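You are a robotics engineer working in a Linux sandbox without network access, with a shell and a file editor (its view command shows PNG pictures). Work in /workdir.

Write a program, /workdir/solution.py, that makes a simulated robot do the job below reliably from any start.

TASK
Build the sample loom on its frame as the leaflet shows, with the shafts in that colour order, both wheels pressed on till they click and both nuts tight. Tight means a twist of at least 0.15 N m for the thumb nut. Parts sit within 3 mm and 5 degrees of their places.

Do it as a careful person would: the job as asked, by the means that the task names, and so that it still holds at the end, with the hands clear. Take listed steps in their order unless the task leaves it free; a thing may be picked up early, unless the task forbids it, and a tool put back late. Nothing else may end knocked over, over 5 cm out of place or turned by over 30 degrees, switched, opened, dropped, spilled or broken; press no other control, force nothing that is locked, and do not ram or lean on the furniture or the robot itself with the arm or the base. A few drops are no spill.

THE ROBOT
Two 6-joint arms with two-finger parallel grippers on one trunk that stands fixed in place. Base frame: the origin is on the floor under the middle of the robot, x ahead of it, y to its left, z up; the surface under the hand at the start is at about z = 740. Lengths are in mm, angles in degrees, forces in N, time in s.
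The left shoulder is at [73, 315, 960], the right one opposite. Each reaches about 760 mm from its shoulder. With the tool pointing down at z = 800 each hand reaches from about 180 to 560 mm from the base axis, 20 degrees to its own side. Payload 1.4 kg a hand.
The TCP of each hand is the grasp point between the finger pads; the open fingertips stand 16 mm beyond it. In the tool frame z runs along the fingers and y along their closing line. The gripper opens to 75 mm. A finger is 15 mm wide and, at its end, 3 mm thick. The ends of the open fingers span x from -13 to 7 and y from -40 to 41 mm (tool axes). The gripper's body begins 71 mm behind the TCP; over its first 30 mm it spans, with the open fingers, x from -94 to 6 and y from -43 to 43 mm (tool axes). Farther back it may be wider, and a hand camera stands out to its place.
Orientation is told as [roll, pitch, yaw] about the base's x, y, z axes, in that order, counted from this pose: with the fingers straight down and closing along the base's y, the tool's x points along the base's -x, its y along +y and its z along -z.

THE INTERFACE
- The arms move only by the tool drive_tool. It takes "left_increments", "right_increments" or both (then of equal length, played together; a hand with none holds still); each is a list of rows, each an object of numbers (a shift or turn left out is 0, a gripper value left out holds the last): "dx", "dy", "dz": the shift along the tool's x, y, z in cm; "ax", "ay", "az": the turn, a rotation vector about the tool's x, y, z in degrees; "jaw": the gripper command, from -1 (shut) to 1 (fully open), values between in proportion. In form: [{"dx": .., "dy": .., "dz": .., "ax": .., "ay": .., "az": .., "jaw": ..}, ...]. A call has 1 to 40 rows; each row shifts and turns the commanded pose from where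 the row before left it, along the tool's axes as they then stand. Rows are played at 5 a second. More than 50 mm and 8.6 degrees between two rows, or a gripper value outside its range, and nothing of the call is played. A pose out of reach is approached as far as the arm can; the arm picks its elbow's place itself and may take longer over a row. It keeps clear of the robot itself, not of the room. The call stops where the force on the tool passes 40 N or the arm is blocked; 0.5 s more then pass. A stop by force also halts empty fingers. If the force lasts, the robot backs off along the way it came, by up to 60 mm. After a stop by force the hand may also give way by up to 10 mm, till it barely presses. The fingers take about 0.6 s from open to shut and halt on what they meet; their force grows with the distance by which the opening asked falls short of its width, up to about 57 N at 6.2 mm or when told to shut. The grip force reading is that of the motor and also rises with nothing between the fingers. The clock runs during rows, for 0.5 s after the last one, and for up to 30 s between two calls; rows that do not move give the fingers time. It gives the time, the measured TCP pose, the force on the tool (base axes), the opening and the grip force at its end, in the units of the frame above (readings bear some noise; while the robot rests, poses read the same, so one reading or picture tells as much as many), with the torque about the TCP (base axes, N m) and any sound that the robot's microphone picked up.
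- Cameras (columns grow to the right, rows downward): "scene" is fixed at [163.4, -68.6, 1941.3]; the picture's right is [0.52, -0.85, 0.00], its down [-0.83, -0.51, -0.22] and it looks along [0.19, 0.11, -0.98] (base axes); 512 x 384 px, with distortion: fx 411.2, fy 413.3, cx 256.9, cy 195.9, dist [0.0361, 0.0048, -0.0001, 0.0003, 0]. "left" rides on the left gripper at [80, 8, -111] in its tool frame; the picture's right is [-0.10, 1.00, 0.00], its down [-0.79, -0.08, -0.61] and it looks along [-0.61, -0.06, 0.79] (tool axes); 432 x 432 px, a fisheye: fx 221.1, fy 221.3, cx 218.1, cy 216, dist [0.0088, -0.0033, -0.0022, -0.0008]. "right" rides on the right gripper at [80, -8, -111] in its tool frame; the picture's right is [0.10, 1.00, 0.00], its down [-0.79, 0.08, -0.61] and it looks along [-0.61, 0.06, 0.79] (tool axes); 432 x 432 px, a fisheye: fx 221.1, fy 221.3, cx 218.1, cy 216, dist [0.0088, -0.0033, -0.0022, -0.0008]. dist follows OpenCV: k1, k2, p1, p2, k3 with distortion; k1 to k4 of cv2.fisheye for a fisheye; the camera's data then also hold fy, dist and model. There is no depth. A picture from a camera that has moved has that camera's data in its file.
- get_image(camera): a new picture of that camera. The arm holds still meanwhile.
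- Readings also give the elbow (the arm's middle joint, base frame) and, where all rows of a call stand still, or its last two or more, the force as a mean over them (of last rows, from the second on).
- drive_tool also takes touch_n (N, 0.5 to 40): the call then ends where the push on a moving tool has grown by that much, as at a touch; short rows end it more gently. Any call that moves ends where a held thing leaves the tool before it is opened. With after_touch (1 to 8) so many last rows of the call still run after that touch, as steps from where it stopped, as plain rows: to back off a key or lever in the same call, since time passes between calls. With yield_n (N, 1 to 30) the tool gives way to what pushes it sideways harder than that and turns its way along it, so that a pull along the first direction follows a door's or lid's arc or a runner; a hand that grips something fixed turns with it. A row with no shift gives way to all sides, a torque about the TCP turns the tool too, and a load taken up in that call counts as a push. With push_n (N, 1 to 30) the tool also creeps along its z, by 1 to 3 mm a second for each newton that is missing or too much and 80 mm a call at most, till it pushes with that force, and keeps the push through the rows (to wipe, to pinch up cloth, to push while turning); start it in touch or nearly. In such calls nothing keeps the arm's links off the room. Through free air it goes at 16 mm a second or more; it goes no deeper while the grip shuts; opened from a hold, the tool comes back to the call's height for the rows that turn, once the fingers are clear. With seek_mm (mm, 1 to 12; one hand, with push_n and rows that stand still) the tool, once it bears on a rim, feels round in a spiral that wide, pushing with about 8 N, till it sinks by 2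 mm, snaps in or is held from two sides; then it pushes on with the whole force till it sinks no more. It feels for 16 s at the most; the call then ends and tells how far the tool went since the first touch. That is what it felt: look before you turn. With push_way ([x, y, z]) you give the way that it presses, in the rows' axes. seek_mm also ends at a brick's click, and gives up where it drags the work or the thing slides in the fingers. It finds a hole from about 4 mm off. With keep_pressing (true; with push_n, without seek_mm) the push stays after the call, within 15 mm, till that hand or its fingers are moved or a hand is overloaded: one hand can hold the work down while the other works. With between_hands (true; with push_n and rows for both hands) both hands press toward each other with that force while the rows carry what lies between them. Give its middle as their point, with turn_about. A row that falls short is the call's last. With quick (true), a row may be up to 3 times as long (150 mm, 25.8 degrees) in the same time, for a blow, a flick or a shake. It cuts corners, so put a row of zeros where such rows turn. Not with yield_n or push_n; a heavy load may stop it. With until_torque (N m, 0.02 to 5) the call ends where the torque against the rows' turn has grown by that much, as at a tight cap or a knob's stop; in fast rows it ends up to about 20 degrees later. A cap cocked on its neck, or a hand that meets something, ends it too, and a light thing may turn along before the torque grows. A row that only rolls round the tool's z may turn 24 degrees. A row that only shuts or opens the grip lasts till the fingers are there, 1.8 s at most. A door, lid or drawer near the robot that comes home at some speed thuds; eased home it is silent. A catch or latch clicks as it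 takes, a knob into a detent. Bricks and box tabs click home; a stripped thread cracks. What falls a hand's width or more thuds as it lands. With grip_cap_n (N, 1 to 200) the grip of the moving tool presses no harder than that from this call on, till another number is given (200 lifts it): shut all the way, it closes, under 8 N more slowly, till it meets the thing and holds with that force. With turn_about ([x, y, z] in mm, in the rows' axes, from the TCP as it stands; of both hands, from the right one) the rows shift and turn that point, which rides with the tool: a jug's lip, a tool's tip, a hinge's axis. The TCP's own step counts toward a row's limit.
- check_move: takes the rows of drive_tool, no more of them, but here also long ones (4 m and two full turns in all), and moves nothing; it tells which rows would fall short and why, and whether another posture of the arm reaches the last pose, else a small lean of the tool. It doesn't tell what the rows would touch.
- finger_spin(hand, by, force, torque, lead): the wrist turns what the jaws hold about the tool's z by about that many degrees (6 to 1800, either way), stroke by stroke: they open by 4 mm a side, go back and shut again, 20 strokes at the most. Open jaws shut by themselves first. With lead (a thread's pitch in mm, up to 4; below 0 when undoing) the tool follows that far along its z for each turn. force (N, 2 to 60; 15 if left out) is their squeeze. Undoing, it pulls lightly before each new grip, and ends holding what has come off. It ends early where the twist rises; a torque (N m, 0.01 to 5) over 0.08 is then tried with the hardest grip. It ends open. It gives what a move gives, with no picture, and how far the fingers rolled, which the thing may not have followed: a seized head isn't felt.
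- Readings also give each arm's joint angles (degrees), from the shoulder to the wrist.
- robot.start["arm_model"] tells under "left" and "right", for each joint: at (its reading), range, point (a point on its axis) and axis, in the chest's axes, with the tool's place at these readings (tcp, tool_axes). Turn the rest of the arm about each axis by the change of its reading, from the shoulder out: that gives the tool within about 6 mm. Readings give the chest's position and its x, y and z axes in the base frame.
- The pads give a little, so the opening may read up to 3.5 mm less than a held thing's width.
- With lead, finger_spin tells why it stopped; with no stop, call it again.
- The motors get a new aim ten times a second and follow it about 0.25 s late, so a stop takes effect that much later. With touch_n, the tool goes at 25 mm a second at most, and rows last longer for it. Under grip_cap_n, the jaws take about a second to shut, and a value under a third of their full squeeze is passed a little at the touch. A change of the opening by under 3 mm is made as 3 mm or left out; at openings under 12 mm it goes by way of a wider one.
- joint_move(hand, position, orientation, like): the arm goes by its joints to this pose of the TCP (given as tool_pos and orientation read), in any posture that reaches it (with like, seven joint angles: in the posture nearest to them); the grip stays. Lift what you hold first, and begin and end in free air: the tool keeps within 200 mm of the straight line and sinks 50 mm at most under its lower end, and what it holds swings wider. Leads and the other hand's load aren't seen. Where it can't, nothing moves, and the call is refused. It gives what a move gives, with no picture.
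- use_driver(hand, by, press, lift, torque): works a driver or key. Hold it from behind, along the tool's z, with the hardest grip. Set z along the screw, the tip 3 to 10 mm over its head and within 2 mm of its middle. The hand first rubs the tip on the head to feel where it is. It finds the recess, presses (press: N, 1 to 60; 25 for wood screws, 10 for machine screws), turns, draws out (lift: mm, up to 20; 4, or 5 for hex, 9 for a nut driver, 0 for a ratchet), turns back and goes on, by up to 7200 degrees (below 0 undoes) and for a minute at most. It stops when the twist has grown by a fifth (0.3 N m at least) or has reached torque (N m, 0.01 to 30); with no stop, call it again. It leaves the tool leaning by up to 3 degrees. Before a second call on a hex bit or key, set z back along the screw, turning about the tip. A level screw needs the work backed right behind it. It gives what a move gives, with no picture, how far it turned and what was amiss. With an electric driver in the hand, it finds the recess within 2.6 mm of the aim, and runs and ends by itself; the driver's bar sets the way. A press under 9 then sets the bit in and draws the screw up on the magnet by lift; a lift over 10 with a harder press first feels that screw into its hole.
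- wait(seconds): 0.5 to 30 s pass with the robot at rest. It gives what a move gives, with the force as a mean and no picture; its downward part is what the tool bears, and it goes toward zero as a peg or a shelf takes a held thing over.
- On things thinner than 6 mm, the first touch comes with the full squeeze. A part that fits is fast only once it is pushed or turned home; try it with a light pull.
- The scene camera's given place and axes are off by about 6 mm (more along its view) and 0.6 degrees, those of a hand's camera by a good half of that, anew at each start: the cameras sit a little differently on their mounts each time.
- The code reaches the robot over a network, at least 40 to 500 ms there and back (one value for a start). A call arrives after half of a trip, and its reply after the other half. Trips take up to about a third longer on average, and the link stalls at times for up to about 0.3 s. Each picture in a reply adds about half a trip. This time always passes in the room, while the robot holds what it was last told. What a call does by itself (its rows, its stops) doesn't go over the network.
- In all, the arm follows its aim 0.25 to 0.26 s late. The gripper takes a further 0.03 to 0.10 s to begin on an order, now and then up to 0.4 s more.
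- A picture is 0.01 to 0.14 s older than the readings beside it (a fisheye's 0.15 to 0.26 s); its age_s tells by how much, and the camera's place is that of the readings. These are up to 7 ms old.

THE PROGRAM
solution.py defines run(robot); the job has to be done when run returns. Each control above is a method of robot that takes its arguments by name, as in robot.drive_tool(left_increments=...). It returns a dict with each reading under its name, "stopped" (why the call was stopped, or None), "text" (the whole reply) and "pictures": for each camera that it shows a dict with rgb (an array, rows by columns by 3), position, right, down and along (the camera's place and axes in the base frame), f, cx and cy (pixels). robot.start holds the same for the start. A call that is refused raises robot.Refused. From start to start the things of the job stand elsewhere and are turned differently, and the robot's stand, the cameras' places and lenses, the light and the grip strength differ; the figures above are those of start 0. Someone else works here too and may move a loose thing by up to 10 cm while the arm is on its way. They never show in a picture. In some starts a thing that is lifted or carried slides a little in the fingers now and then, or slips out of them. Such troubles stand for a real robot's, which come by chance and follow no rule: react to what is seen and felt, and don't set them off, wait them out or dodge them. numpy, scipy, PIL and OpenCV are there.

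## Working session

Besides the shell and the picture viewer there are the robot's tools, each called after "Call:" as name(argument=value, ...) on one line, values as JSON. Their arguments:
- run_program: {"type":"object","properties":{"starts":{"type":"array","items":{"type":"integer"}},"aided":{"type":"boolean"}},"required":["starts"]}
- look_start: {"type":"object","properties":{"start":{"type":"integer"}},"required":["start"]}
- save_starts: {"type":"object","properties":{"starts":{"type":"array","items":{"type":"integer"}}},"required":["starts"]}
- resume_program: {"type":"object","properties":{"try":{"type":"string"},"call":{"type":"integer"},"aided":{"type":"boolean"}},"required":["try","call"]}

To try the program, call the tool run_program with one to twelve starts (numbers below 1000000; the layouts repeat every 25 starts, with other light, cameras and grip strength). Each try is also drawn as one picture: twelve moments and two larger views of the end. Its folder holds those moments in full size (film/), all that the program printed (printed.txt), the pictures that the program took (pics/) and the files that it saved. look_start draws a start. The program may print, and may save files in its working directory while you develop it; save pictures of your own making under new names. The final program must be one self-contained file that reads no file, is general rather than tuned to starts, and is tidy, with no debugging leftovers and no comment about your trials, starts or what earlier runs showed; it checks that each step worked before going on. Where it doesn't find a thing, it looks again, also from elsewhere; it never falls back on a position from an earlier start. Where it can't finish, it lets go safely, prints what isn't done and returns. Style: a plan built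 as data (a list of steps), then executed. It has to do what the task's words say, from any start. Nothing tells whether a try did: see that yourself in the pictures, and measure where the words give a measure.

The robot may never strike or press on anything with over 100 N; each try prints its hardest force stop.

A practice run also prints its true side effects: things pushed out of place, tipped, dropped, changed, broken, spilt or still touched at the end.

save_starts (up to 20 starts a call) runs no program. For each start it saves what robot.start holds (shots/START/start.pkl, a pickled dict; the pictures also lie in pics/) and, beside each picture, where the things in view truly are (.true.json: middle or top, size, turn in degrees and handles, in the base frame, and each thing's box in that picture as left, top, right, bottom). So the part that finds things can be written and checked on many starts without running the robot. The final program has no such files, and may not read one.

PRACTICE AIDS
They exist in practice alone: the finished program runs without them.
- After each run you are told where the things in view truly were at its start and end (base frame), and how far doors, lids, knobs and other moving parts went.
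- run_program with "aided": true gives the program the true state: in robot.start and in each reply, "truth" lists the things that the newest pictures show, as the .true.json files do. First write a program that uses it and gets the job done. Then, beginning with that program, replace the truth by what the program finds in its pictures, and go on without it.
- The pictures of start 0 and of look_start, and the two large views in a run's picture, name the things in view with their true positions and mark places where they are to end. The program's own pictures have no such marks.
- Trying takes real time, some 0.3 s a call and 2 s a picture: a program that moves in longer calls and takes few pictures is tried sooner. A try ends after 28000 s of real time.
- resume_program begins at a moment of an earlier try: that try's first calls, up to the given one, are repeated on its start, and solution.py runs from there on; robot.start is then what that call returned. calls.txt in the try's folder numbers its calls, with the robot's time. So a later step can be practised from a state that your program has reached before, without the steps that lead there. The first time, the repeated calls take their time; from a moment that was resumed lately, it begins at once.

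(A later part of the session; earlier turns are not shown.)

```bash
cd /workdir; cat src/vis.py src/belief.py src/track.py
```

```text
from shapes import *

# ---------------------------------------------------------------- pictures and edge matching
TABLE_Z = 740.0
LOG_COLOURS = np.log(np.array(list(COLOURS.values()), float) + 12)
TO_LIGHT_AND_HUE = np.array([[0.35, 0.45, 0.2], [1, -1, 0], [0.35, 0.35, -0.7]])
FUZZY = [MATERIALS.index(m) for m in ("steel", "brass", "wires")]


class Picture:
    """A hand camera's fisheye picture. Points and rays are in the camera's axes."""

    def __init__(self, data, hidden=None):
        self.rgb, self.fits = np.asarray(data["rgb"]), []
        self.focal = np.array([data["f"], data["fy"]])
        self.centre = np.array([data["cx"], data["cy"]])
        self.angles = np.linspace(0, 1.6, 801)
        self.radii = self.angles * (1 + sum(k * self.angles ** (2 * i + 2) for i, k in enumerate(data["dist"])))
        self.smooth = cv2.GaussianBlur(self.rgb.astype(np.float32), (0, 0), 0.6)
        self.coarse = (np.log(cv2.GaussianBlur(self.smooth, (0, 0), 0.9) + 12) @ TO_LIGHT_AND_HUE.T).astype(np.float32)
        rows, cols = self.rgb.shape[:2]
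        free = np.hypot(*np.meshgrid(np.arange(cols) - data["cx"], np.arange(rows) - data["cy"])) < 0.545 * cols
        free[[0, -1]] = free[:, [0, -1]] = False
        if hidden is not None:
            free &= ~hidden(self)
        self.room = cv2.distanceTransform(free.astype(np.uint8), cv2.DIST_L2, 3)

    def project(self, points):
        across = np.hypot(points[..., 0], points[..., 1]) + 1e-9
        radius = np.interp(np.arctan2(across, points[..., 2]), self.angles, self.radii)
        return points[..., :2] * (radius / across)[..., None] * self.focal + self.centre

    def rays(self, pixels):
        flat = (pixels - self.centre) / self.focal
        angle = np.interp(np.linalg.norm(flat, axis=-1), self.radii, self.angles)[..., None]
        return np.concatenate([unit(flat) * np.sin(angle), np.cos(angle)], -1)

    @staticmethod
    def sample(image, pixels):
        pixels = pixels.astype(np.float32)
        return cv2.remap(image, pixels[..., 0], pixels[..., 1], cv2.INTER_LINEAR)

    def clearance(self, pixels):
        """How far pixels lie from the rim of the picture and from the hand itself."""
        col, row = np.clip(np.round(pixels).astype(int), 0, np.array(self.room.shape[::-1]) - 1).T
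        return self.room[row, col].T


def cast(bodies, camera, rays):
    """What the rays meet: distance, body number (-1 for the table), material and normal."""
    rays = rays @ camera[:3, :3].T
    distance = np.minimum((camera[2, 3] - TABLE_Z + 15) / np.maximum(-rays[:, 2], 1e-6), 5000)
    who, material, normal = np.full(len(rays), -1), np.zeros(len(rays), int), np.tile(Z, (len(rays), 1))
    for number, (shape, place) in enumerate(bodies):
        hit, d, m, n = shape.cast(apply(inv(place), camera[:3, 3]), rays @ place[:3, :3])
        nearer = d < distance[hit]
        hit = hit[nearer]
        distance[hit], who[hit], material[hit], normal[hit] = d[nearer], number, m[nearer], n[nearer] @ place[:3, :3].T
    return distance, who, material, normal


def visible_edges(picture, camera, bodies, wanted, gap=2.5, clip=True):
    """Edge samples of the wanted bodies that should show cleanly, with the colour step expected across each."""
    found = []
    for number in wanted:
        shape, place = bodies[number]
        local = inv(camera) @ place
        rows = shape.outline(inv(local)[:3, 3])
        points = apply(local, shape.points(rows))
        pixels = picture.project(points)
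        tangent = picture.project(points + 0.5 * rows[:, 4:7] @ local[:3, :3].T) - pixels
        keep = ((picture.clearance(pixels) > 3) | (not clip)) & (points[:, 2] > 20) & (np.linalg.norm(tangent, axis=1) > 0.08)
        cells = np.c_[pixels[keep] // gap, np.round(unit(tangent[keep])), np.linalg.norm(points[keep], axis=1) // 6]
        keep = np.flatnonzero(keep)[np.unique(cells, axis=0, return_index=True)[1]]
        found.append((np.full(len(keep), number), rows[keep], shape.points(rows[keep]), pixels[keep],
                      unit(tangent[keep])[:, ::-1] * (1, -1), np.linalg.norm(points[keep], axis=1)))
    names = "body", "row", "point", "pixel", "normal", "range"
    edges = {name: np.concatenate([f[i] for f in found]) for i, name in enumerate(names)}

    def beside(px):
        spots = edges["pixel"] + np.array(both(px))[:, None, None] * edges["normal"]
        return [a.reshape(2, len(edges["body"]), *a.shape[1:]) for a in cast(bodies, camera, picture.rays(spots).reshape(-1, 3))]

    distance, who = beside(0.15)[:2]
    keep = ((who == edges["body"]) & (np.abs(distance - edges["range"]) < 2.5)).any(0) & (distance.min(0) > edges["range"] - 3)
    edges = {name: values[keep] for name, values in edges.items()}
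    (distance, who, material, normal), (_, who_far, material_far, normal_far) = beside(0.5), beside(2.2)
    clean = ((who == who_far) & (material == material_far) & ((normal * normal_far).sum(2) > 0.6)).all(0)
    look = LOG_COLOURS[material] @ TO_LIGHT_AND_HUE.T
    look[..., 0] += 0.45 * (normal_far[..., 2] - 1)
    edges.update(step=look[1] - look[0], look=look.swapaxes(0, 1), who=who.T, material=material.T)
    edges["vague"] = np.isin(material, FUZZY).any(0) | (distance.max(0) > 900)
    distinct = (material[0] != material[1]) | ((normal[0] * normal[1]).sum(1) < 0.5) | (np.abs(distance[0] - distance[1]) > 8)
    keep = clean & distinct
    return {name: values[keep] for name, values in edges.items()}


def edge_candidates(picture, edges, reach, count=4):
    """Colour steps across each edge sample: their offsets (px) and how well each suits the expected step."""
    offsets = np.arange(-reach - 2, reach + 2.1, 0.5)
    normal = edges["normal"][:, None]
    line = edges["pixel"][:, None] + offsets[:, None] * normal
    colour = sum(picture.sample(picture.smooth, line + s * normal[..., ::-1] * (1, -1)) for s in (-1.2, 0, 1.2)) / 3
    slope = np.linalg.norm(colour[:, 2:] - colour[:, :-2], axis=2)[:, 2:-2]
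    look = np.log(colour + 12) @ TO_LIGHT_AND_HUE.T
    step = look[:, 8:] - look[:, :-8]
    before, here, after = slope[:, :-2], slope[:, 1:-1], slope[:, 2:]
    expected = edges["step"][:, None]
    spread = np.array([0.33, 0.07, 0.08]) + np.array([0.2, 0.3, 0.3]) * np.abs(expected) + 0.3 * edges["vague"][:, None, None]
    misfit = (((step - 0.85 * expected) / spread) ** 2).sum(2)
    strength = (step * step * (1, 3, 3)).sum(2)
    suits = strength / (strength + 0.15 ** 2) * (1 + misfit / 6) ** -3
    suits *= (here > before) & (here >= after) & (here > 2.0) & (picture.clearance(line[:, 4:-4]) > 2)
    exact = offsets[4:-4] + 0.25 * (before - after) / np.minimum(before - 2 * here + after, -1e-6)
    best = np.argsort(-suits, 1)[:, :count]
    return np.take_along_axis(exact, best, 1), np.take_along_axis(suits, best, 1)


def edge_rows(picture, local, edges, pick):
    """How far (px) edge samples move across themselves with a nudge of their body."""
    points, normal = edges["point"][pick], edges["normal"][pick]
    seen = apply(local, points)
    pixels = picture.project(seen)
    gradient = np.stack([((picture.project(seen + 0.1 * axis) - pixels) * normal).sum(1) * 10 for axis in local[:3, :3].T], 1)
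    return np.c_[gradient, np.cross(points, gradient)]
from kin import *
from vis import *
from kit import *

# ---------------------------------------------------------------- where things are, and how well that is known
def spread(shift, turn):
    """Standard deviations of a twist, from mm and degrees."""
    return np.r_[np.broadcast_to(shift, 3), np.broadcast_to(turn, 3) * DEG]


def adjoint(t):
    out = np.kron(np.eye(2), t[:3, :3])
    out[:3, 3:] = np.cross(t[:3, 3], t[:3, :3].T).T
    return out


class Belief:
    """One Gaussian over the errors of both arms and the poses of all things."""

    def __init__(self):
        self.cov = np.zeros((0, 0))
        self.members = []

    def enrol(self, member, sigma):
        start = len(self.cov)
        self.cov = np.pad(self.cov, (0, len(sigma)))
        slot = slice(start, len(self.cov))
        self.cov[slot, slot] = np.diag(sigma ** 2)
        self.members.append(member)
        return slot

    def correct(self, step):
        for member in self.members:
            member.correct(step[member.slot])

    def learn(self, gain, information):
        cov = self.cov - gain @ (np.eye(len(information)) - np.linalg.inv(information)) @ gain.T
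        self.cov = (cov + cov.T) / 2

    def save(self):
        return self.cov.copy(), [member.value.copy() for member in self.members]

    def restore(self, saved):
        self.cov = saved[0].copy()
        for member, value in zip(self.members, saved[1]):
            member.value = value.copy()

    def fade(self, slot, kept, sigma):
        self.cov[slot] *= kept
        self.cov[:, slot] *= kept
        self.cov[slot, slot] += np.diag(sigma ** 2)


class Thing:
    """A rigid thing whose pose (value) is counted from a parent: a fixture, an arm, or None for the room."""

    def __init__(self, belief, kind, shape, parent, place, sigma):
        self.belief, self.kind, self.shape, self.parent, self.value = belief, kind, shape, parent, place
        self.slot = belief.enrol(self, sigma)

    @property
    def place(self):
        return self.value if self.parent is None else self.parent.place @ self.value

    def correct(self, step):
        self.value = nudged(self.value, step)

    def sensitivity(self):
        """The thing's twist, in its own axes, for each error in the belief."""
        out = np.zeros((6, len(self.belief.cov))) if self.parent is None else adjoint(inv(self.value)) @ self.parent.sensitivity()
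        out[:, self.slot] += np.eye(6)
        return out

    def relative_to(self, other):
        local = inv(other.place) @ self.place
        return local, self.sensitivity() - adjoint(inv(local)) @ other.sensitivity()

    def put(self, parent, place, sigma, axes=np.eye(4)):
        self.parent, self.value = parent, place
        self.belief.fade(self.slot, 0, np.zeros(6))
        self.loosen(sigma, axes)

    def loosen(self, sigma, axes=np.eye(4)):
        """Add doubt; sigma holds for the given axes on the thing."""
        root = adjoint(axes) * sigma
        self.belief.cov[self.slot, self.slot] += root @ root.T


class ArmModel:
    """An arm's true tool pose: the read joint angles plus fixed offsets, sag under load, backlash and a drifting slack."""
    USUAL = np.array([[0] * 6, [0, 0.05, 0.045, 0.26, 0.42, 0], [-0.1, 0, 0, 0, -0.07, 0], [0] * 6]) * DEG
    DOUBT = np.array([[0.6, 0.8, 0.8, 1.2, 2.0, 5.0], [0.01, 0.025, 0.04, 0.12, 0.25, 0.1],
                      [0.05, 0.01, 0.01, 0.03, 0.05, 0.04], [0.07, 0.06, 0.07, 0.14, 0.15, 0.15]]) * DEG
    MASSES = [(1, 1.3, (0, 0, 132)), (2, 0.95, (130, 0, 55)), (3, 0.45, (60, 0, 30)), (4, 0.35, (20, 0, 0)), (5, 0.75, (75, 0, -10))]

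    def __init__(self, belief, hand):
        self.belief, self.hand, self.value = belief, hand, self.USUAL.ravel()
        self.slot = belief.enrol(self, self.DOUBT.ravel())
        self.q, self.play_state, self.opening, self.cached = np.zeros(6), np.zeros(6), 75.0, (None, None)
        s = SIDE[hand]
        axes = np.array([[0.0975 * s, 0.9953, 0], [-0.787, 0.077 * s, -0.6122], [-0.6093, 0.0597 * s, 0.7907]])
        mount = pose((80.3, -7.85 * s, -110.2), Rotation.from_matrix(axes.T).as_matrix())
        self.camera = Thing(belief, "camera", None, self, mount, spread((2.5, 2.5, 5.5), 0.4))

    def correct(self, step):
        self.value = self.value + step

    def take_reading(self, reply):
        """Joint angles, sharpened by the tool pose that is read with them."""
        hand, q = self.hand, np.delete(reply[self.hand + "_joint angles"], 2) * DEG
        turn = Rotation.from_euler("xyz", reply[hand + "_orientation"], degrees=True).as_matrix() @ POINTING_DOWN
        tool, weight = forward(hand, q), 1 / spread(0.1, 0.04)
        error = np.r_[reply[hand + "_tool_pos"] - tool[:3, 3], rotvec(turn @ tool[:3, :3].T)]
        system = np.vstack([jacobian(hand, q) * weight[:, None], np.eye(6) / (0.04 * DEG)])
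        q = q + np.linalg.lstsq(system, np.r_[error * weight, np.zeros(6)], rcond=None)[0]
        self.slacken(np.exp(-np.linalg.norm(q - self.q) / (25 * DEG)))
        self.play_state = np.clip(self.play_state + (q - self.q) / (0.11 * DEG), -1, 1)
        self.q, self.opening = q, reply[hand + "_gripper_width"]

    def slacken(self, kept):
        self.value = self.value * np.repeat([1, 1, 1, kept], 6)
        self.belief.fade(slice(self.slot.stop - 6, self.slot.stop), kept, self.DOUBT[3] * np.sqrt(1 - kept ** 2))

    def doubt(self, times):
        self.belief.fade(slice(self.slot.stop - 6, self.slot.stop), 1.0, self.DOUBT[3] * times)

    def error_terms(self, q):
        links, s = link_poses(self.hand, q), SIDE[self.hand]
        load = [sum(mass * 9.81e-3 * np.cross(Z, apply(links[k], at) - links[j][:3, 3]) @ links[j][:3, :3] @ axis
                    for k, mass, at in self.MASSES if k >= j) for j, axis in enumerate((Z * s, Y, Y, Y, -Z * s, X * s))]
        return np.c_[np.eye(6), np.diag(load), np.diag(self.play_state), np.eye(6)]

    @property
    def joints(self):
        """The true joint angles."""
        key = self.q.tobytes(), self.value.tobytes()
        if self.cached[0] != key:
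            self.cached = key, self.q + self.error_terms(self.q) @ self.value
        return self.cached[1]

    @property
    def place(self):
        return forward(self.hand, self.joints)

    def sensitivity(self):
        out = np.zeros((6, len(self.belief.cov)))
        out[:, self.slot] = np.kron(np.eye(2), self.place[:3, :3].T) @ jacobian(self.hand, self.joints) @ self.error_terms(self.q)
        return out

    def reading_at(self, joints):
        return joints - self.error_terms(joints) @ self.value
from belief import *
import collections

# ---------------------------------------------------------------- correcting the belief from a picture
EDGE_SIGMA, NO_MATCH, SAMPLES_PER_FACT = 0.45, 0.03, 5.0
PICTURE_NOISE = spread(0.12, 0.05)


def soft_match(offsets, suits, now, sigma):
    """The pull (px) of nearby colour steps on each edge sample, and how far it is to be trusted."""
    error = offsets - now[:, None]
    weight = suits * np.exp(-0.5 * (error / sigma[:, None]) ** 2)
    total = weight.sum(1)
    return (weight * error).sum(1) / (total + 1e-9), total / (total + NO_MATCH)


def match_score(offsets, suits, now, sigma):
    return np.log1p((suits * np.exp(-0.5 * ((offsets - now[:, None]) / sigma) ** 2)).sum(1) / (3 * NO_MATCH)).sum()


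def settle(rows, base, offsets, suits, z, width):
    """Anneal the unit Gaussian z so that the edges, shifted by base + rows z, lie on colour steps."""
    for k in range(int(np.log(max(width.max(), 1) / EDGE_SIGMA) / 0.35) + 3):
        sigma = np.hypot(EDGE_SIGMA, width * 0.7 ** k)
        pull, trust = soft_match(offsets, suits, base + rows @ z, sigma)
        weight = trust / sigma ** 2 / SAMPLES_PER_FACT
        information = np.eye(len(z)) + rows.T @ (rows * weight[:, None])
        z = z + np.linalg.solve(information, 1.3 * rows.T @ (weight * pull) - z)
    score = match_score(offsets, suits, base + rows @ z, 0.7) / SAMPLES_PER_FACT - z @ z / 2
    return score, z, information, trust


def promising(rows, base, offsets, suits, reach, rng, count=3):
    """Likely values of z, bred from random draws that are scored against the colour steps."""
    some = rng.permutation(len(rows))[:350]
    grid = np.arange(-reach - 4, reach + 4.1, 0.5)
    draws = rng.normal(size=(2500, rows.shape[1]))
    for sigma, scatter in ((2.5, 0.35), (1.8, 0.2), (1.3, 0.1), (1.0, 0)):
        bumps = suits[some, :, None] * np.exp(-0.5 * ((grid - offsets[some, :, None]) / sigma) ** 2)
        table = np.log1p(bumps.sum(1) / (3 * NO_MATCH))
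        cells = np.clip((base[some] + draws @ rows[some].T - grid[0]) * 2 + 0.5, 0, len(grid) - 1).astype(int)
        score = table[np.arange(len(some)), cells].sum(1) * len(rows) / len(some) / SAMPLES_PER_FACT - (draws ** 2).sum(1) / 4
        best = draws[np.argsort(-score)[:40]]
        draws = np.vstack([best, np.repeat(best, 25, 0) + scatter * rng.normal(size=(1000, rows.shape[1]))])
    picked = [best[0]]
    for z in best:
        if len(picked) < count and min(np.abs(rows @ (z - other)).mean() for other in picked) > 1.0:
            picked.append(z)
    return picked


def edge_biases(picture, edges):
    """Shifts (px) that many edges may share: the outlines of a material look swollen, or light bleeds into dark."""
    own = edges["who"] == edges["body"][:, None]
    outward = (own[:, 0] * 1.0 - own[:, 1]) * np.hypot(0.15, 0.22 * picture.focal[0] / edges["range"])
    material = np.where(own[:, 0], *edges["material"].T)
    return np.c_[outward[:, None] * (material[:, None] == np.unique(material)), 0.15 * np.tanh(3 * edges["step"][:, 0])]


def linearised(belief, picture, camera, scene, wanted):
    """The wanted things' edges, their shifts (px) for each error in the belief and for a unit Gaussian z, and the errors for z."""
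    edges = visible_edges(picture, camera.place, [(t.shape, t.place) for t in scene], [scene.index(t) for t in wanted])
    gradient, links = np.zeros((len(edges["body"]), 6 * len(wanted))), []
    for i, thing in enumerate(wanted):
        local, link = thing.relative_to(camera)
        pick = edges["body"] == scene.index(thing)
        gradient[pick, 6 * i:6 * i + 6] = edge_rows(picture, local, edges, pick)
        links.append(link)
    links = np.vstack(links)
    root = np.linalg.cholesky(links @ belief.cov @ links.T + np.diag(np.tile(PICTURE_NOISE, len(wanted)) ** 2))
    biases = edge_biases(picture, edges)
    gain = np.pad(np.linalg.solve(root, links @ belief.cov).T, ((0, 0), (0, biases.shape[1])))
    return edges, gradient @ links, np.c_[gradient @ root, biases], gain


def boldness(edges):
    """How surely each edge sample should show."""
    strength = (edges["step"] ** 2 * (1, 3, 3)).sum(1)
    return np.maximum(strength / (strength + 0.35 ** 2), 0.15)


Fit = collections.namedtuple("Fit", "seen share score")


def track(belief, picture, camera, scene, wanted, need=0.4):
    """Fit the wanted things to a picture; the belief is kept as it was if less than need of their edges are found."""
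    saved, done, rng = belief.save(), np.zeros(len(belief.cov)), np.random.default_rng(0)
    for attempt in range(4):
        edges, shifts, rows, gain = linearised(belief, picture, camera, scene, wanted)
        if len(rows) < 8:
            belief.restore(saved)
            return Fit(0, 0.0, 0.0)
        base = -shifts @ done
        if attempt == 0:
            width = np.linalg.norm(rows, axis=1)
            reach = int(np.clip(3 * np.percentile(width, 85), 4, 26))
            offsets, suits = edge_candidates(picture, edges, reach, 3 + reach // 6)
            starts = [(np.zeros(rows.shape[1]), np.minimum(width, 4))]
            if reach > 4:
                starts += [(z, np.minimum(width, 1.5)) for z in promising(rows, base, offsets, suits, reach, rng)]
        else:
            offsets, suits = edge_candidates(picture, edges, 5, 3)
            z = np.linalg.solve(np.eye(rows.shape[1]) + 4 * rows.T @ rows, -4 * rows.T @ base)
            starts = [(z, np.full(len(rows), min(1.2, 0.4 * moved)))]
        score, z, information, trust = max((settle(rows, base, offsets, suits, *start) for start in starts), key=lambda fit: fit[0])
        belief.correct(gain @ z - done)
        done, moved = gain @ z, np.percentile(np.abs(base + rows @ z), 90)
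        if moved < 1.5:
            break
    found = np.clip(NO_MATCH * trust / (1 - trust) / 0.2, 0, 1)
    fit = Fit(boldness(edges).sum(), np.average(found, weights=boldness(edges)), score)
    if fit.share < need:
        belief.restore(saved)
    else:
        belief.learn(gain, information)
    picture.fits.append((edges, found, base + rows @ z))
    return fit
```

```bash
cd /workdir; cat src/hand.py src/search.py src/arm.py src/grasps.py
```

```text
from track import *
import functools
from scipy.spatial.distance import cdist

# ---------------------------------------------------------------- the shape of the hand (tool axes)
FINGER_SECTIONS = np.array([(16, -9, 5.5, 3), (-12, -33, 5.5, 7.5), (-30, -50, 6.5, 14), (-46, -69, 7.5, 23), (-55, -92, 9, 27), (-72, -92, 9, 27)])


def finger_points(opening, step):
    """Points all over both fingers, from their sections (z, lowest x, highest x, thickness)."""
    points = []
    for z in np.union1d(np.linspace(16, -72, int(88 / step) + 1), [-55]):
        low, high, thick = (np.interp(-z, -FINGER_SECTIONS[:, 0], FINGER_SECTIONS[:, i]) for i in (1, 2, 3))
        points += [(x, y, z) for x in np.linspace(low, high, int((high - low) / step) + 2) for y in (0, thick)]
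    one = np.array(points) + Y * opening / 2
    return one, one * (1, -1, 1)


HAND_BALLS = np.array([(x, y, -84, 15) for x in np.linspace(-82, -3, 5) for y in np.linspace(-29, 29, 4)]
                      + [(-44, 0, z, 31) for z in (-112, -132, -152, -175)] + [(x, 0, -126, 11) for x in (-5, 12, 29, 46, 63)]
                      + [(88, y, -121, 19) for y in both(8)], float)
TABLE = Shape([box("table", (150, 1500), both(1500), (0, TABLE_Z))], 500)
STAND = Shape([box("black", (-200, 115), both(360), (0, 895))]
              + [box("black", (0, 125), (s * 245, s * 355), (895, 1005)) for s in both(1)], 500)
LEAFLET = Shape([box("cloth", (197, 400), both(240), (0, 80)), box("cloth", (215, 400), both(240), (80, 310))], 500)


def as_balls(points, radius=0.0):
    return np.c_[points, np.full(len(points), radius)]


def moved_balls(t, balls):
    return np.c_[apply(t, balls[:, :3]), balls[:, 3]]


@functools.lru_cache(maxsize=None)
def hand_balls(opening, step=8):
    return np.vstack([as_balls(np.vstack(finger_points(opening, step))), HAND_BALLS])


def arm_balls(hand, q, opening):
    """Balls (x, y, z, radius) that cover the hand, the wrist and the forearm."""
    links = link_poses(hand, q)
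    forearm = as_balls(np.linspace((30, 0, 50), (215, 0, 60), 6), 38)
    wrist = as_balls([(0, -12, 0), (0, 12, 0), (30, 0, 20), (WRIST, 0, 45), (WRIST, 0, 72)], 37)
    return np.vstack([moved_balls(links[-1], hand_balls(round(opening))), moved_balls(links[3], wrist), moved_balls(links[2], forearm)])


def clearance(balls, bodies, enough=30.0):
    """The least gap between the balls and the bodies (shape, pose); no more than enough."""
    least = enough
    for shape, place in bodies:
        local = apply(inv(place), balls[:, :3])
        near = np.maximum(shape.bounds[0] - local, local - shape.bounds[1]).max(1) - balls[:, 3] < least
        if near.any():
            least = min(least, (shape.distance(local[near]) - balls[near, 3]).min())
    return least


def gap_between(a, b, enough=30.0):
    """The least gap between two sets of balls; no more than enough."""
    for _ in range(2):
        low, high = (b[:, :3] - b[:, 3:]).min(0) - enough, (b[:, :3] + b[:, 3:]).max(0) + enough
        a, b = b, a[((a[:, :3] + a[:, 3:] > low) & (a[:, :3] - a[:, 3:] < high)).all(1)]
        if not len(b):
            return enough
    return min(enough, (cdist(a[:, :3], b[:, :3]) - a[:, 3:] - b[:, 3]).min())


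def hands_mask(picture, arm):
    """The pixels in an arm's camera that its own hand and the other arm take up."""
    mask = np.zeros(picture.rgb.shape[:2], np.uint8)
    palm = np.array([(x, y, z) for x in (-92, 7) for y in np.linspace(-48, 48, 9) for z in (-68, -110)])
    outlines = [apply(inv(arm.camera.value), points) for points in (*finger_points(arm.opening, 15), palm)]
    other, to_camera = arm.other, inv(arm.camera.place)
    outlines += [apply(to_camera @ other.place, points) for points in finger_points(other.opening, 15)]
    balls = moved_balls(to_camera, arm_balls(other.hand, other.joints, 0))
    outlines += [ball[:3] + ball[3] * unit(np.mgrid[-1:2, -1:2, -1:2].reshape(3, -1).T) for ball in balls[balls[:, 3] > 0]]
    for points in outlines:
        if (points[:, 2] > 0).any():
            cv2.fillConvexPoly(mask, cv2.convexHull(np.round(picture.project(points[points[:, 2] > 0])).astype(np.int32)), 1)
    return cv2.dilate(mask, np.ones((7, 7))) > 0
from hand import *

# ---------------------------------------------------------------- looking for a thing over a wide area
def outline_scores(picture, camera, edges, points, shifts):
    """How well the picture shows these edge samples (at points in the room) when moved by each shift."""
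    pixels = picture.project(apply(inv(camera), points + shifts[:, None]))
    sides = np.stack([picture.sample(picture.coarse, pixels + s * edges["normal"]) for s in both(2.2)], 2)
    step = sides[:, :, 1] - sides[:, :, 0]
    strength = (step * step * (1, 3, 3)).sum(2)
    own = edges["who"] >= 0
    misfit = ((((sides - edges["look"]) / (0.7, 0.16, 0.2)) ** 2).sum(3) * own).sum(2) / own.sum(1)
    in_view = picture.clearance(pixels) > 2
    return (in_view * strength / (strength + 0.25 ** 2) / (1 + (misfit / 4) ** 2)).sum(1) / np.maximum(in_view.sum(1), 0.7 * len(points))


def likely_places(picture, camera, root, group, stances, region, count):
    """The best places for root, with its group, from stances (poses over the origin) shifted within the region (table axes)."""
    found, rng, cell = [], np.random.default_rng(0), 90.0
    kept = root.parent, root.value
    fine = np.stack(np.meshgrid(*[np.arange(-cell / 2, cell / 2, 5.0)] * 2, [0]), -1).reshape(-1, 3)
    for x in np.arange(region[0][0], region[0][1], cell) + cell / 2:
        for y in np.arange(region[1][0], region[1][1], cell) + cell / 2:
            for stance in stances:
                root.parent, root.value = None, shifted(stance, (x, y, 0))
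                bodies = [(t.shape, t.place) for t in group]
                edges = visible_edges(picture, camera, bodies, range(len(group)), 4.0, clip=False)
                some = rng.permutation(len(edges["body"]))[:110]
                if len(some) >= 8:
                    edges = {name: values[some] for name, values in edges.items()}
                    points = np.array([apply(bodies[b][1], p) for b, p in zip(edges["body"], edges["point"])])
                    scores = outline_scores(picture, camera, edges, points, fine)
                    found += [(scores[i], shifted(root.value, fine[i])) for i in np.argsort(-scores)[:6]]
    root.parent, root.value = kept
    best = []
    for score, place in sorted(found, key=lambda f: -f[0]):
        if len(best) < count and all(np.abs(apply(place, root.shape.bounds) - apply(b, root.shape.bounds)).max() > 12 for b in best):
            best.append(place)
    return best


def search(belief, picture, camera, scene, table, root, group, stances, region, sigma, need):
    """Put root on the table where the picture shows it best, give or take sigma. Tells whether that is good enough."""
    before, parent, best = belief.save(), root.parent, (0, None)
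    for place in likely_places(picture, inv(table.value) @ camera.place, root, group, stances, region, 6):
        root.put(table, place, sigma, pose(turn=place[:3, :3].T))
        fit = track(belief, picture, camera, scene, group, need)
        share = fit.share * fit.seen / (fit.seen + 3)
        if share > best[0]:
            best = share, belief.save()
        belief.restore(before)
    picture.share = best[0]
    if best[0] < need:
        root.parent = parent
        return False
    belief.restore(best[1])
    return True
from search import *

# ---------------------------------------------------------------- moving an arm
FRICTION_LAG = np.array([0.25, 0.55, 0.35, 0.55, 0.35, 0.35]) * DEG
SHAKE = np.array([0.6, 1, 0.8, 1, 0.8, 0.8]) * DEG
CALMING = [0.9, 0.9, -0.75, -0.75, 0.6, 0.6, -0.45, -0.45, 0.3, 0.3, 0]


class Trouble(Exception):
    """A move or a check did not come off; the step is to be tried again."""


def steps_between(hand, a, b, mm, degrees):
    """Joint angles from a to b, so spaced that the tool goes at most that far from one to the next."""
    tools = [forward(hand, q) for q in np.linspace(a, b, 5)]
    twists = np.array([offset(s, t) for s, t in zip(tools, tools[1:])])
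    count = 4 * max(np.linalg.norm(twists[:, :3], axis=1).max() / mm, np.linalg.norm(twists[:, 3:], axis=1).max() / DEG / degrees)
    return list(np.linspace(a, b, int(count) + 2)[1:])


class Arm(ArmModel):
    """Commands are kept as joint angles, since that is where friction and droop act."""

    def __init__(self, belief, robot, hand):
        super().__init__(belief, hand)
        self.robot, self.other, self.load, self.grasp, self.lens = robot, None, None, None, None
        self.command, self.droop, self.reply = None, np.zeros(6), robot.start
        self.take_reading(robot.start)

    def call(self, control, **arguments):
        reply = getattr(self.robot, control)(**arguments)
        for arm in (self, self.other):
            arm.reply = reply
            arm.take_reading(reply)
        return reply

    def jump(self, q):
        """Go to joint angles by the robot's own joint move, which also makes the command known."""
        tool = forward(self.hand, q)
        turn = Rotation.from_matrix(tool[:3, :3] @ POINTING_DOWN).as_euler("xyz", degrees=True)
        self.call("joint_move", hand=self.hand, position=tool[:3, 3].tolist(), orientation=turn.tolist(),
                  like=np.insert(q / DEG, 2, 0).tolist())
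        self.command = q

    def play(self, path, opening=None, **options):
        """Command these joint angles, one to a row."""
        for start in range(0, len(path), 40):
            tools = [forward(self.hand, q) for q in [self.command, *path[start:start + 40]]]
            jaw = {} if opening is None else {"jaw": min(opening / 37.5 - 1, 1.0)}
            rows = [dict(zip(("dx", "dy", "dz", "ax", "ay", "az"), (offset(a, b) / spread(10, 1)).tolist()), **jaw)
                    for a, b in zip(tools, tools[1:])]
            reply = self.call("drive_tool", **{self.hand + "_increments": rows}, **options)
            self.command = path[start:start + 40][-1]
            if reply["stopped"]:
                self.jump(self.q + self.droop)
                raise Trouble(f"the {self.hand} arm was stopped: {reply['stopped']}")

    def set_jaws(self, opening, **options):
        self.play([self.command] * 2, opening, **options)

    def travel(self, corners, opening=None):
        for q in corners:
            self.play(steps_between(self.hand, self.command, self.reading_at(q) + self.droop, 35, 7.5), opening)

    def straight(self, tool, mm=6.0):
        """Joint angles along the straight line from the tool's pose to this one."""
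        start = self.place
        twist = offset(start, tool)
        count = int(max(np.linalg.norm(twist[:3]) / mm, np.linalg.norm(twist[3:]) / DEG / (mm / 2.5))) + 1
        solved = [inverse(self.hand, nudged(start, twist * (i + 1) / count)) for i in range(count)]
        if min(margin for _, margin in solved) < 0.5:
            raise Trouble(f"a straight move is out of the {self.hand} arm's reach")
        return np.array([self.reading_at(q) for q, _ in solved])

    def glide(self, tool, mm=6.0, opening=None):
        """Go straight to a tool pose, leading each joint by its friction."""
        path = self.straight(tool, mm)
        heading = np.tanh(np.diff(path, axis=0, prepend=[self.q]) * len(path) / (0.3 * DEG))
        self.play(list(path + self.droop + FRICTION_LAG * heading), opening)

    def calm(self, tool):
        """Come to rest at a nearby tool pose: a dying shake takes the friction out of the joints."""
        aim = self.straight(tool)[-1] + self.droop
        self.play(steps_between(self.hand, self.command, aim, 8, 3)[:-1] + [aim + a * SHAKE for a in CALMING])
        self.droop = self.droop + 0.7 * (self.command - self.q - self.droop)

    def miss(self, tool):
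        twist = offset(self.place, tool)
        return np.linalg.norm(twist[:3]) + 60 * np.linalg.norm(twist[3:])
from arm import *
import itertools

# ---------------------------------------------------------------- ways to take hold of each kind of part
Grasp = collections.namedtuple("Grasp", "tool width cost family")


def sash_sites(height):
    return ([((0, y, height - 7), X, 8, abs(y) / 90) for y in (0, -45, 45, -75, 75, -100, 100)]
            + [((0, y, 50), X, 8, 2.0) for y in both(102)])


# Where the pads may meet a part: point, closing direction, width there, and how poor a hold that is.
SITES = {
    "roller": [((0, y, 0), X, 30, abs(y) / 40) for y in (0, -60, 60)],
    "wheel": [((0, y, 0), X, 48, abs(y) / 6) for y in (0, -3, 3)] + [((0, 0, 14), Y, 18, 0.3)],
    "beam": [((0, y, 9), axis, width, abs(y) / 50) for y in (0, -45, 45, -90, 90) for axis, width in ((X, 22), (Z, 18))],
    "post": [((x, 0, z), Y, 24, abs(x) / 40 + (130 - z) / 80) for x in (0, -34, 34) for z in (130, 90, 55, 20)],
    "top": [((x, y, 6), Y, 39, 0.5 + abs(x) / 50) for x in (0, -25, 25) for y in both(108.5)]
    + [((x, y, 6), axis, width, 0.7 + abs(y) / 60) for x in both(44.5) for y in (0, -65, 65) for axis, width in ((X, 13), (Z, 12))]
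    + [((x, y, 6), Z, 12, 1.5) for x in both(30) for y in both(112)],
    "nut": [((0, 0, 7), Y, 26, 0)],
    "arm": [((0, 0, z), axis, width, (82 - z) / 50) for z in (82, 50, 15) for axis, width in ((X, 26), (Y, 24))],
    "reed": sash_sites(93),
    "cap": [((0, y, 27), X, 14, abs(y) / 50) for y in (0, -25, 25)]
    + [((0, y, 9), axis, width, abs(y) / 50) for y in (-60, 60, -95, 95) for axis, width in ((X, 24), (Z, 18))],
    **{colour: sash_sites(100) + [((0, y, 176), X, 13, 0.4), ((0, y, 176), Y, 24, 0.4), ((0, y, 140), X, 8, 0.6)]
       for colour, y in KNOBS.items()}}
BITES = {3: 1.2, 6: 0.5, 11: 0.2, 17: 0.0}
ROUND_ABOUT = {"roller": Y, "wheel": Y, "nut": Z}
REVERSIBLE = "beam", "top", "cap", "reed"


def symmetries(kind):
    """The turns that leave a part the same, each with a cost."""
    if kind in ROUND_ABOUT:
        return [(pose(turn=rot(ROUND_ABOUT[kind] * a * DEG)), 0.0) for a in range(0, 360, 15)]
    return [(np.eye(4), 0.0)] + [(yawed(0, 0, 0, 180), 0.3)] * (kind in REVERSIBLE)


@functools.lru_cache(maxsize=None)
def grasps_on(kind, shape):
    """Tool poses in the part's axes at which only the pads touch it, best first. A family differs only in its bite."""
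    found, body = [], [(shape, np.eye(4))]
    ways = itertools.product(SITES[kind], (1,) if kind in ROUND_ABOUT else both(1), np.arange(0, 360, 10) * DEG)
    for family, ((point, closing, width, cost), sign, angle) in enumerate(ways):
        along = X if closing @ Z else -Z
        for bite, poor in BITES.items():
            tool = pose(point, np.c_[np.cross(sign * closing, along), sign * closing, along] @ rot(Y * angle)) @ pose((2.5, 0, bite - 16))
            if kind == "nut" and tool[2, 2] < 0:
                rise = 2.6 - apply(tool, finger_points(width, 8)[0])[:, 2].min()
                tool, poor = shifted(tool, Z * rise), max(rise, 0) / 2 + abs(bite - 6) / 10
            if clearance(moved_balls(tool, hand_balls(width + 6)), body, 3) > 2.4 and clearance(moved_balls(tool, HAND_BALLS), body, 9) > 8:
                found.append(Grasp(tool, width, cost + poor, family))
    return sorted((grasp for grasp in found if kind != "nut" or grasp.cost < 2.5), key=lambda grasp: grasp.cost)
```

```bash
cd /workdir; cat src/plan.py src/steps.py
```

```text
from grasps import *
from scipy.sparse.csgraph import dijkstra

# ---------------------------------------------------------------- choosing holds, meeting places and routes
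BACK_OFF, LIFT, JAW_ROOM, RELEASE_ROOM, PASS_COST = 50.0, 45.0, 16.0, 6.5, 5.0
Hold = collections.namedtuple("Hold", "cost arm grasp")


def backed(tool, distance=BACK_OFF):
    return tool @ pose((0, 0, -distance))


def balls_of(arm, q=None, opening=None):
    """Balls that cover an arm and what it holds, at joint angles q."""
    q = arm.joints if q is None else q
    balls = arm_balls(arm.hand, q, arm.opening if opening is None else opening)
    if arm.load is None:
        return balls
    return np.vstack([balls, as_balls(apply(forward(arm.hand, q) @ arm.load.value, arm.load.shape.skin), 1.0)])


def picking_stops(tool):
    """The poses that a hand goes through to take a part, each with the room left between part and jaws."""
    return [(tool, JAW_ROOM), (backed(tool), JAW_ROOM), (shifted(tool, Z * LIFT), 0)]


def placing_stops(back, tool):
    return [(tool, RELEASE_ROOM), (shifted(tool, back), 0), (shifted(tool, back / 2), 0), (backed(tool, 35), RELEASE_ROOM)]


class Access:
    """How well an arm can use each grasp on a part at some place. Reach is worked out at once, room when asked for."""

    def __init__(self, arm, kind, place, grasps, stops, bodies):
        self.arm, self.grasps, self.bodies, self.known = arm, grasps, bodies, {}
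        self.turns, extra = map(np.array, zip(*symmetries(kind)))
        tools, self.rooms = zip(*stops(place @ self.turns @ np.array([grasp.tool for grasp in grasps])[:, None]))
        self.joints, margin = inverse(arm.hand, np.stack(tools, 2))
        self.strain = np.where(margin.min(2) > 4, 12 / np.maximum(margin.min(2), 4) + extra, np.inf)
        self.bound = self.strain.min(1)

    def best(self, number):
        """The least cost of a grasp over the part's symmetries (infinite if there is no room), and that symmetry."""
        if number not in self.known:
            best = np.inf, None
            for k in np.argsort(self.strain[number]):
                if self.strain[number, k] >= best[0] - 0.2:
                    break
                gap = 10.0
                for q, room in zip(self.joints[number, k], self.rooms):
                    if gap > 1.6:
                        gap = clearance(arm_balls(self.arm.hand, q, min(self.grasps[number].width + room, 75)), self.bodies, gap)
                if gap > 1.6 and self.strain[number, k] + 4 / gap - 0.4 < best[0]:
                    best = self.strain[number, k] + 4 / gap - 0.4, self.turns[k]
            self.known[number] = best
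        return self.known[number]

    def hold(self, number, weight):
        """The hold by a grasp, with the part's symmetry worked in."""
        (cost, turn), grasp = self.best(number), self.grasps[number]
        return Hold(cost + weight * grasp.cost, self.arm, grasp._replace(tool=turn @ grasp.tool))

    def holds(self, weight):
        """The best hold of each family."""
        found = {}
        for number, grasp in enumerate(self.grasps):
            if grasp.family not in found and np.isfinite(self.bound[number]) and np.isfinite(self.best(number)[0]):
                found[grasp.family] = self.hold(number, weight)
        return list(found.values())


def direct_hold(picking, placing):
    """The best hold with which one arm can both take a part and fit it, in a list; an empty list if there is none."""
    bounds, found = picking.bound + placing.bound + 3 * np.array([grasp.cost for grasp in picking.grasps]), []
    for number in np.argsort(bounds):
        if bounds[number] >= (found[0].cost if found else np.inf):
            break
        if np.isfinite(placing.best(number)[0]) and np.isfinite(picking.best(number)[0]):
            hold = picking.hold(number, 3)
            found = [min(found + [hold._replace(cost=hold.cost + placing.best(number)[0])], key=lambda h: h.cost)]
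    return found


def hands_fit(a, b):
    """Whether two hands can hold one part by these grasps, and come and go."""
    for step, distances in ((40, [0]), (13, (0, 30))):
        swept = [np.vstack([moved_balls(backed(g.tool, d), hand_balls(min(g.width + JAW_ROOM, 75), step)) for d in distances]) for g in (a, b)]
        if gap_between(*swept, 12) < 11:
            return False
    return True


MEETING_TURNS = Rotation.random(1500, random_state=0).as_matrix()
MEETING_SPOTS = np.random.default_rng(0).uniform((260, -90, 960), (470, 90, 1160), (1500, 3))


def meeting_place(giver, taker, shape, bodies):
    """A pose in free air for a part at which both holds are within easy reach, or None."""
    places = np.tile(np.eye(4), (len(MEETING_TURNS), 1, 1))
    places[:, :3, :3] = MEETING_TURNS
    places[:, :3, 3] = MEETING_SPOTS - MEETING_TURNS @ (giver.grasp.tool[:3, 3] + taker.grasp.tool[:3, 3]) / 2
    joints, margins = zip(*(inverse(hold.arm.hand, backed(places @ hold.grasp.tool, d)) for hold in (giver, taker) for d in (0, BACK_OFF)))
    margin = np.min(margins, 0)
    for k in np.argsort(-margin)[:min(12, (margin > 8).sum())]:
        a, a_back, b, b_back = (arm_balls(hold.arm.hand, q[k], hold.grasp.width) for hold, q in zip((giver, giver, taker, taker), joints))
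        if clearance(np.vstack([a, a_back, b, b_back, as_balls(apply(places[k], shape.skin))]), bodies) > 25 and (
                min(gap_between(a, b), gap_between(a_back, b), gap_between(a, b_back)) > 11):
            return places[k]
    return None


def relay(part, firsts, lasts, bodies):
    """The cheapest chain of holds found from one of firsts to one of lasts, passed from hand to hand up to three times."""
    turns = [turn for turn, _ in symmetries(part.kind)[::2 if part.kind in ROUND_ABOUT else 1]]

    def turned(holds):
        return [hold._replace(grasp=hold.grasp._replace(tool=turn @ hold.grasp.tool)) for hold in holds for turn in turns]

    def passes(chains, holds, scatter):
        """Longer chains, cheap ones first."""
        costs = np.add.outer([sum(h.cost for h in chain) for chain in chains], [h.cost for h in holds])
        costs += scatter * np.random.default_rng(0).uniform(size=costs.shape)
        costs[np.equal.outer([chain[-1].arm.hand for chain in chains], [h.arm.hand for h in holds])] = np.inf
        tried = 0
        for i, j in zip(*np.unravel_index(np.argsort(costs, None)[:min(5000, np.isfinite(costs).sum())], costs.shape)):
            if tried < 150 and hands_fit(chains[i][-1].grasp, holds[j].grasp):
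                tried += 1
                if meeting_place(chains[i][-1], holds[j], part.shape, bodies) is not None:
                    yield chains[i] + [holds[j]]

    chains, lasts = [[hold] for hold in firsts], turned(lasts)
    for _ in range(3 if firsts and lasts else 0):
        found = [chain for scatter in (0.3, 6) for chain in itertools.islice(passes(chains, lasts, scatter), 1)]
        if found:
            return min(found, key=lambda chain: sum(h.cost for h in chain))
        between = [Hold(grasp.cost, arm, grasp) for grasp in grasps_on(part.kind, part.shape) for arm in (firsts[0].arm, firsts[0].arm.other)]
        chains = list(itertools.islice(passes(chains, turned(between), 4), 40))
        if not chains:
            break
    return []


def route(arm, goal, bodies, opening=None):
    """Joint angles to pass through, in straight lines, on a free way to the goal."""
    other, rng = balls_of(arm.other), np.random.default_rng(0)

    def gap(q):
        balls = balls_of(arm, q, opening)
        return min(clearance(balls, bodies), gap_between(balls, other))

    ends = [(forward(arm.hand, q), gap(q)) for q in (arm.joints, goal)]

    def free(q, wish):
        tool = forward(arm.hand, q)
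        return gap(q) >= min(wish, *(room - 1 + 0.12 * np.linalg.norm(offset(end, tool)[:3]) for end, room in ends))

    def joined(a, b, wish):
        path = steps_between(arm.hand, a, b, 11, 2.5)
        return all(free(path[i], wish) for i in rng.permutation(len(path)))

    for wish, count in ((22, 0), (22, 50), (14, 110), (7, 200)):
        nodes = [arm.joints, goal]
        for _ in range(count * 4):
            end = rng.choice([0, 1, rng.uniform()])
            tool = forward(arm.hand, arm.joints + end * (goal - arm.joints))
            size = rng.uniform(0.2, 1)
            tool = shifted(nudged(tool, rng.normal(size=6) * spread(0, 25 * size)), rng.normal((-30, 0, 110), 70) * size)
            q, margin = inverse(arm.hand, tool)
            if len(nodes) < count and margin > 4 and free(q, wish):
                nodes.append(q)
        lengths, checked = cdist(nodes, nodes, "euclidean", w=(4, 4, 3, 1.5, 1, 1)) + 0.25, set()
        for _ in range(count + 1):
            total, before = dijkstra(lengths, indices=0, return_predecessors=True)
            if not np.isfinite(total[1]):
                break
            way = [1]
            while way[0] != 0:
                way.insert(0, before[way[0]])
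            for a, b in zip(way, way[1:]):
                if (a, b) not in checked and not joined(nodes[a], nodes[b], wish):
                    lengths[a, b] = lengths[b, a] = 0
                    break
                checked.add((a, b))
            else:
                return [nodes[i] for i in way[1:]]
    raise Trouble(f"found no free way for the {arm.hand} arm")
from bench import *

# ---------------------------------------------------------------- the leaflet, as data
# part: what to fit; seat: its pose on the frame; way: the direction in which it goes home; depth: how far it goes in;
# mates: points on the part and what each of them enters; finish: what makes it fast.
Step = collections.namedtuple("Step", "part seat way depth mates finish", defaults=[None])
SIDES = {"left": SIDE_Y, "right": -SIDE_Y}
CASTLE_TOP = RAIL_TOP + POST_HEIGHT


def upright(name, x, tenon):
    return [Step(f"{side} {name}", yawed(x, y, RAIL_TOP, 180 * (y < 0)), -Z, TENON, [((t, 0, -TENON), "frame") for t in both(tenon)])
            for side, y in SIDES.items()]


def across(name, x, z, depth, reach, support):
    return Step(name, yawed(x, 0, z), -Z, depth,
                [((0, np.sign(y) * reach, 0), f"{side} {support}" if support else "frame") for side, y in SIDES.items()])


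PLAN = [
    *[across(f"{end} roller", x, AXLE_HEIGHT, 23, 110, None) for end, x in ROLLER_X.items()],
    *[Step(f"{end} wheel", yawed(x, -136, AXLE_HEIGHT), Y, 14, [((0, 9, 0), f"{end} roller")], "press") for end, x in ROLLER_X.items()],
    *[across(f"{end} beam", x, CORNER_TOP, 15, SIDE_Y, None) for end, x in BEAM_X.items()],
    *upright("post", POST_X, 25),
    *[across(f"{colour} shaft", POST_X + GROOVES[colour], RAIL_TOP, POST_HEIGHT, 106, "post") for colour in ("blue", "green", "yellow", "red")],
    across("castle top", POST_X, CASTLE_TOP, 24, SIDE_Y, "post"),
    *[Step(f"{side} nut", yawed(POST_X, y, CASTLE_TOP + 12), -Z, 12, [((0, 0, 0), f"{side} post")], "screw") for side, y in SIDES.items()],
    *upright("beater arm", ARM_X, 7),
    across("reed", ARM_X, RAIL_TOP, ARM_HEIGHT, 106, "beater arm"),
    across("beater cap", ARM_X, RAIL_TOP + ARM_HEIGHT, 13, 117, "beater arm")]
SEATS = {step.part: step.seat for step in PLAN}
```

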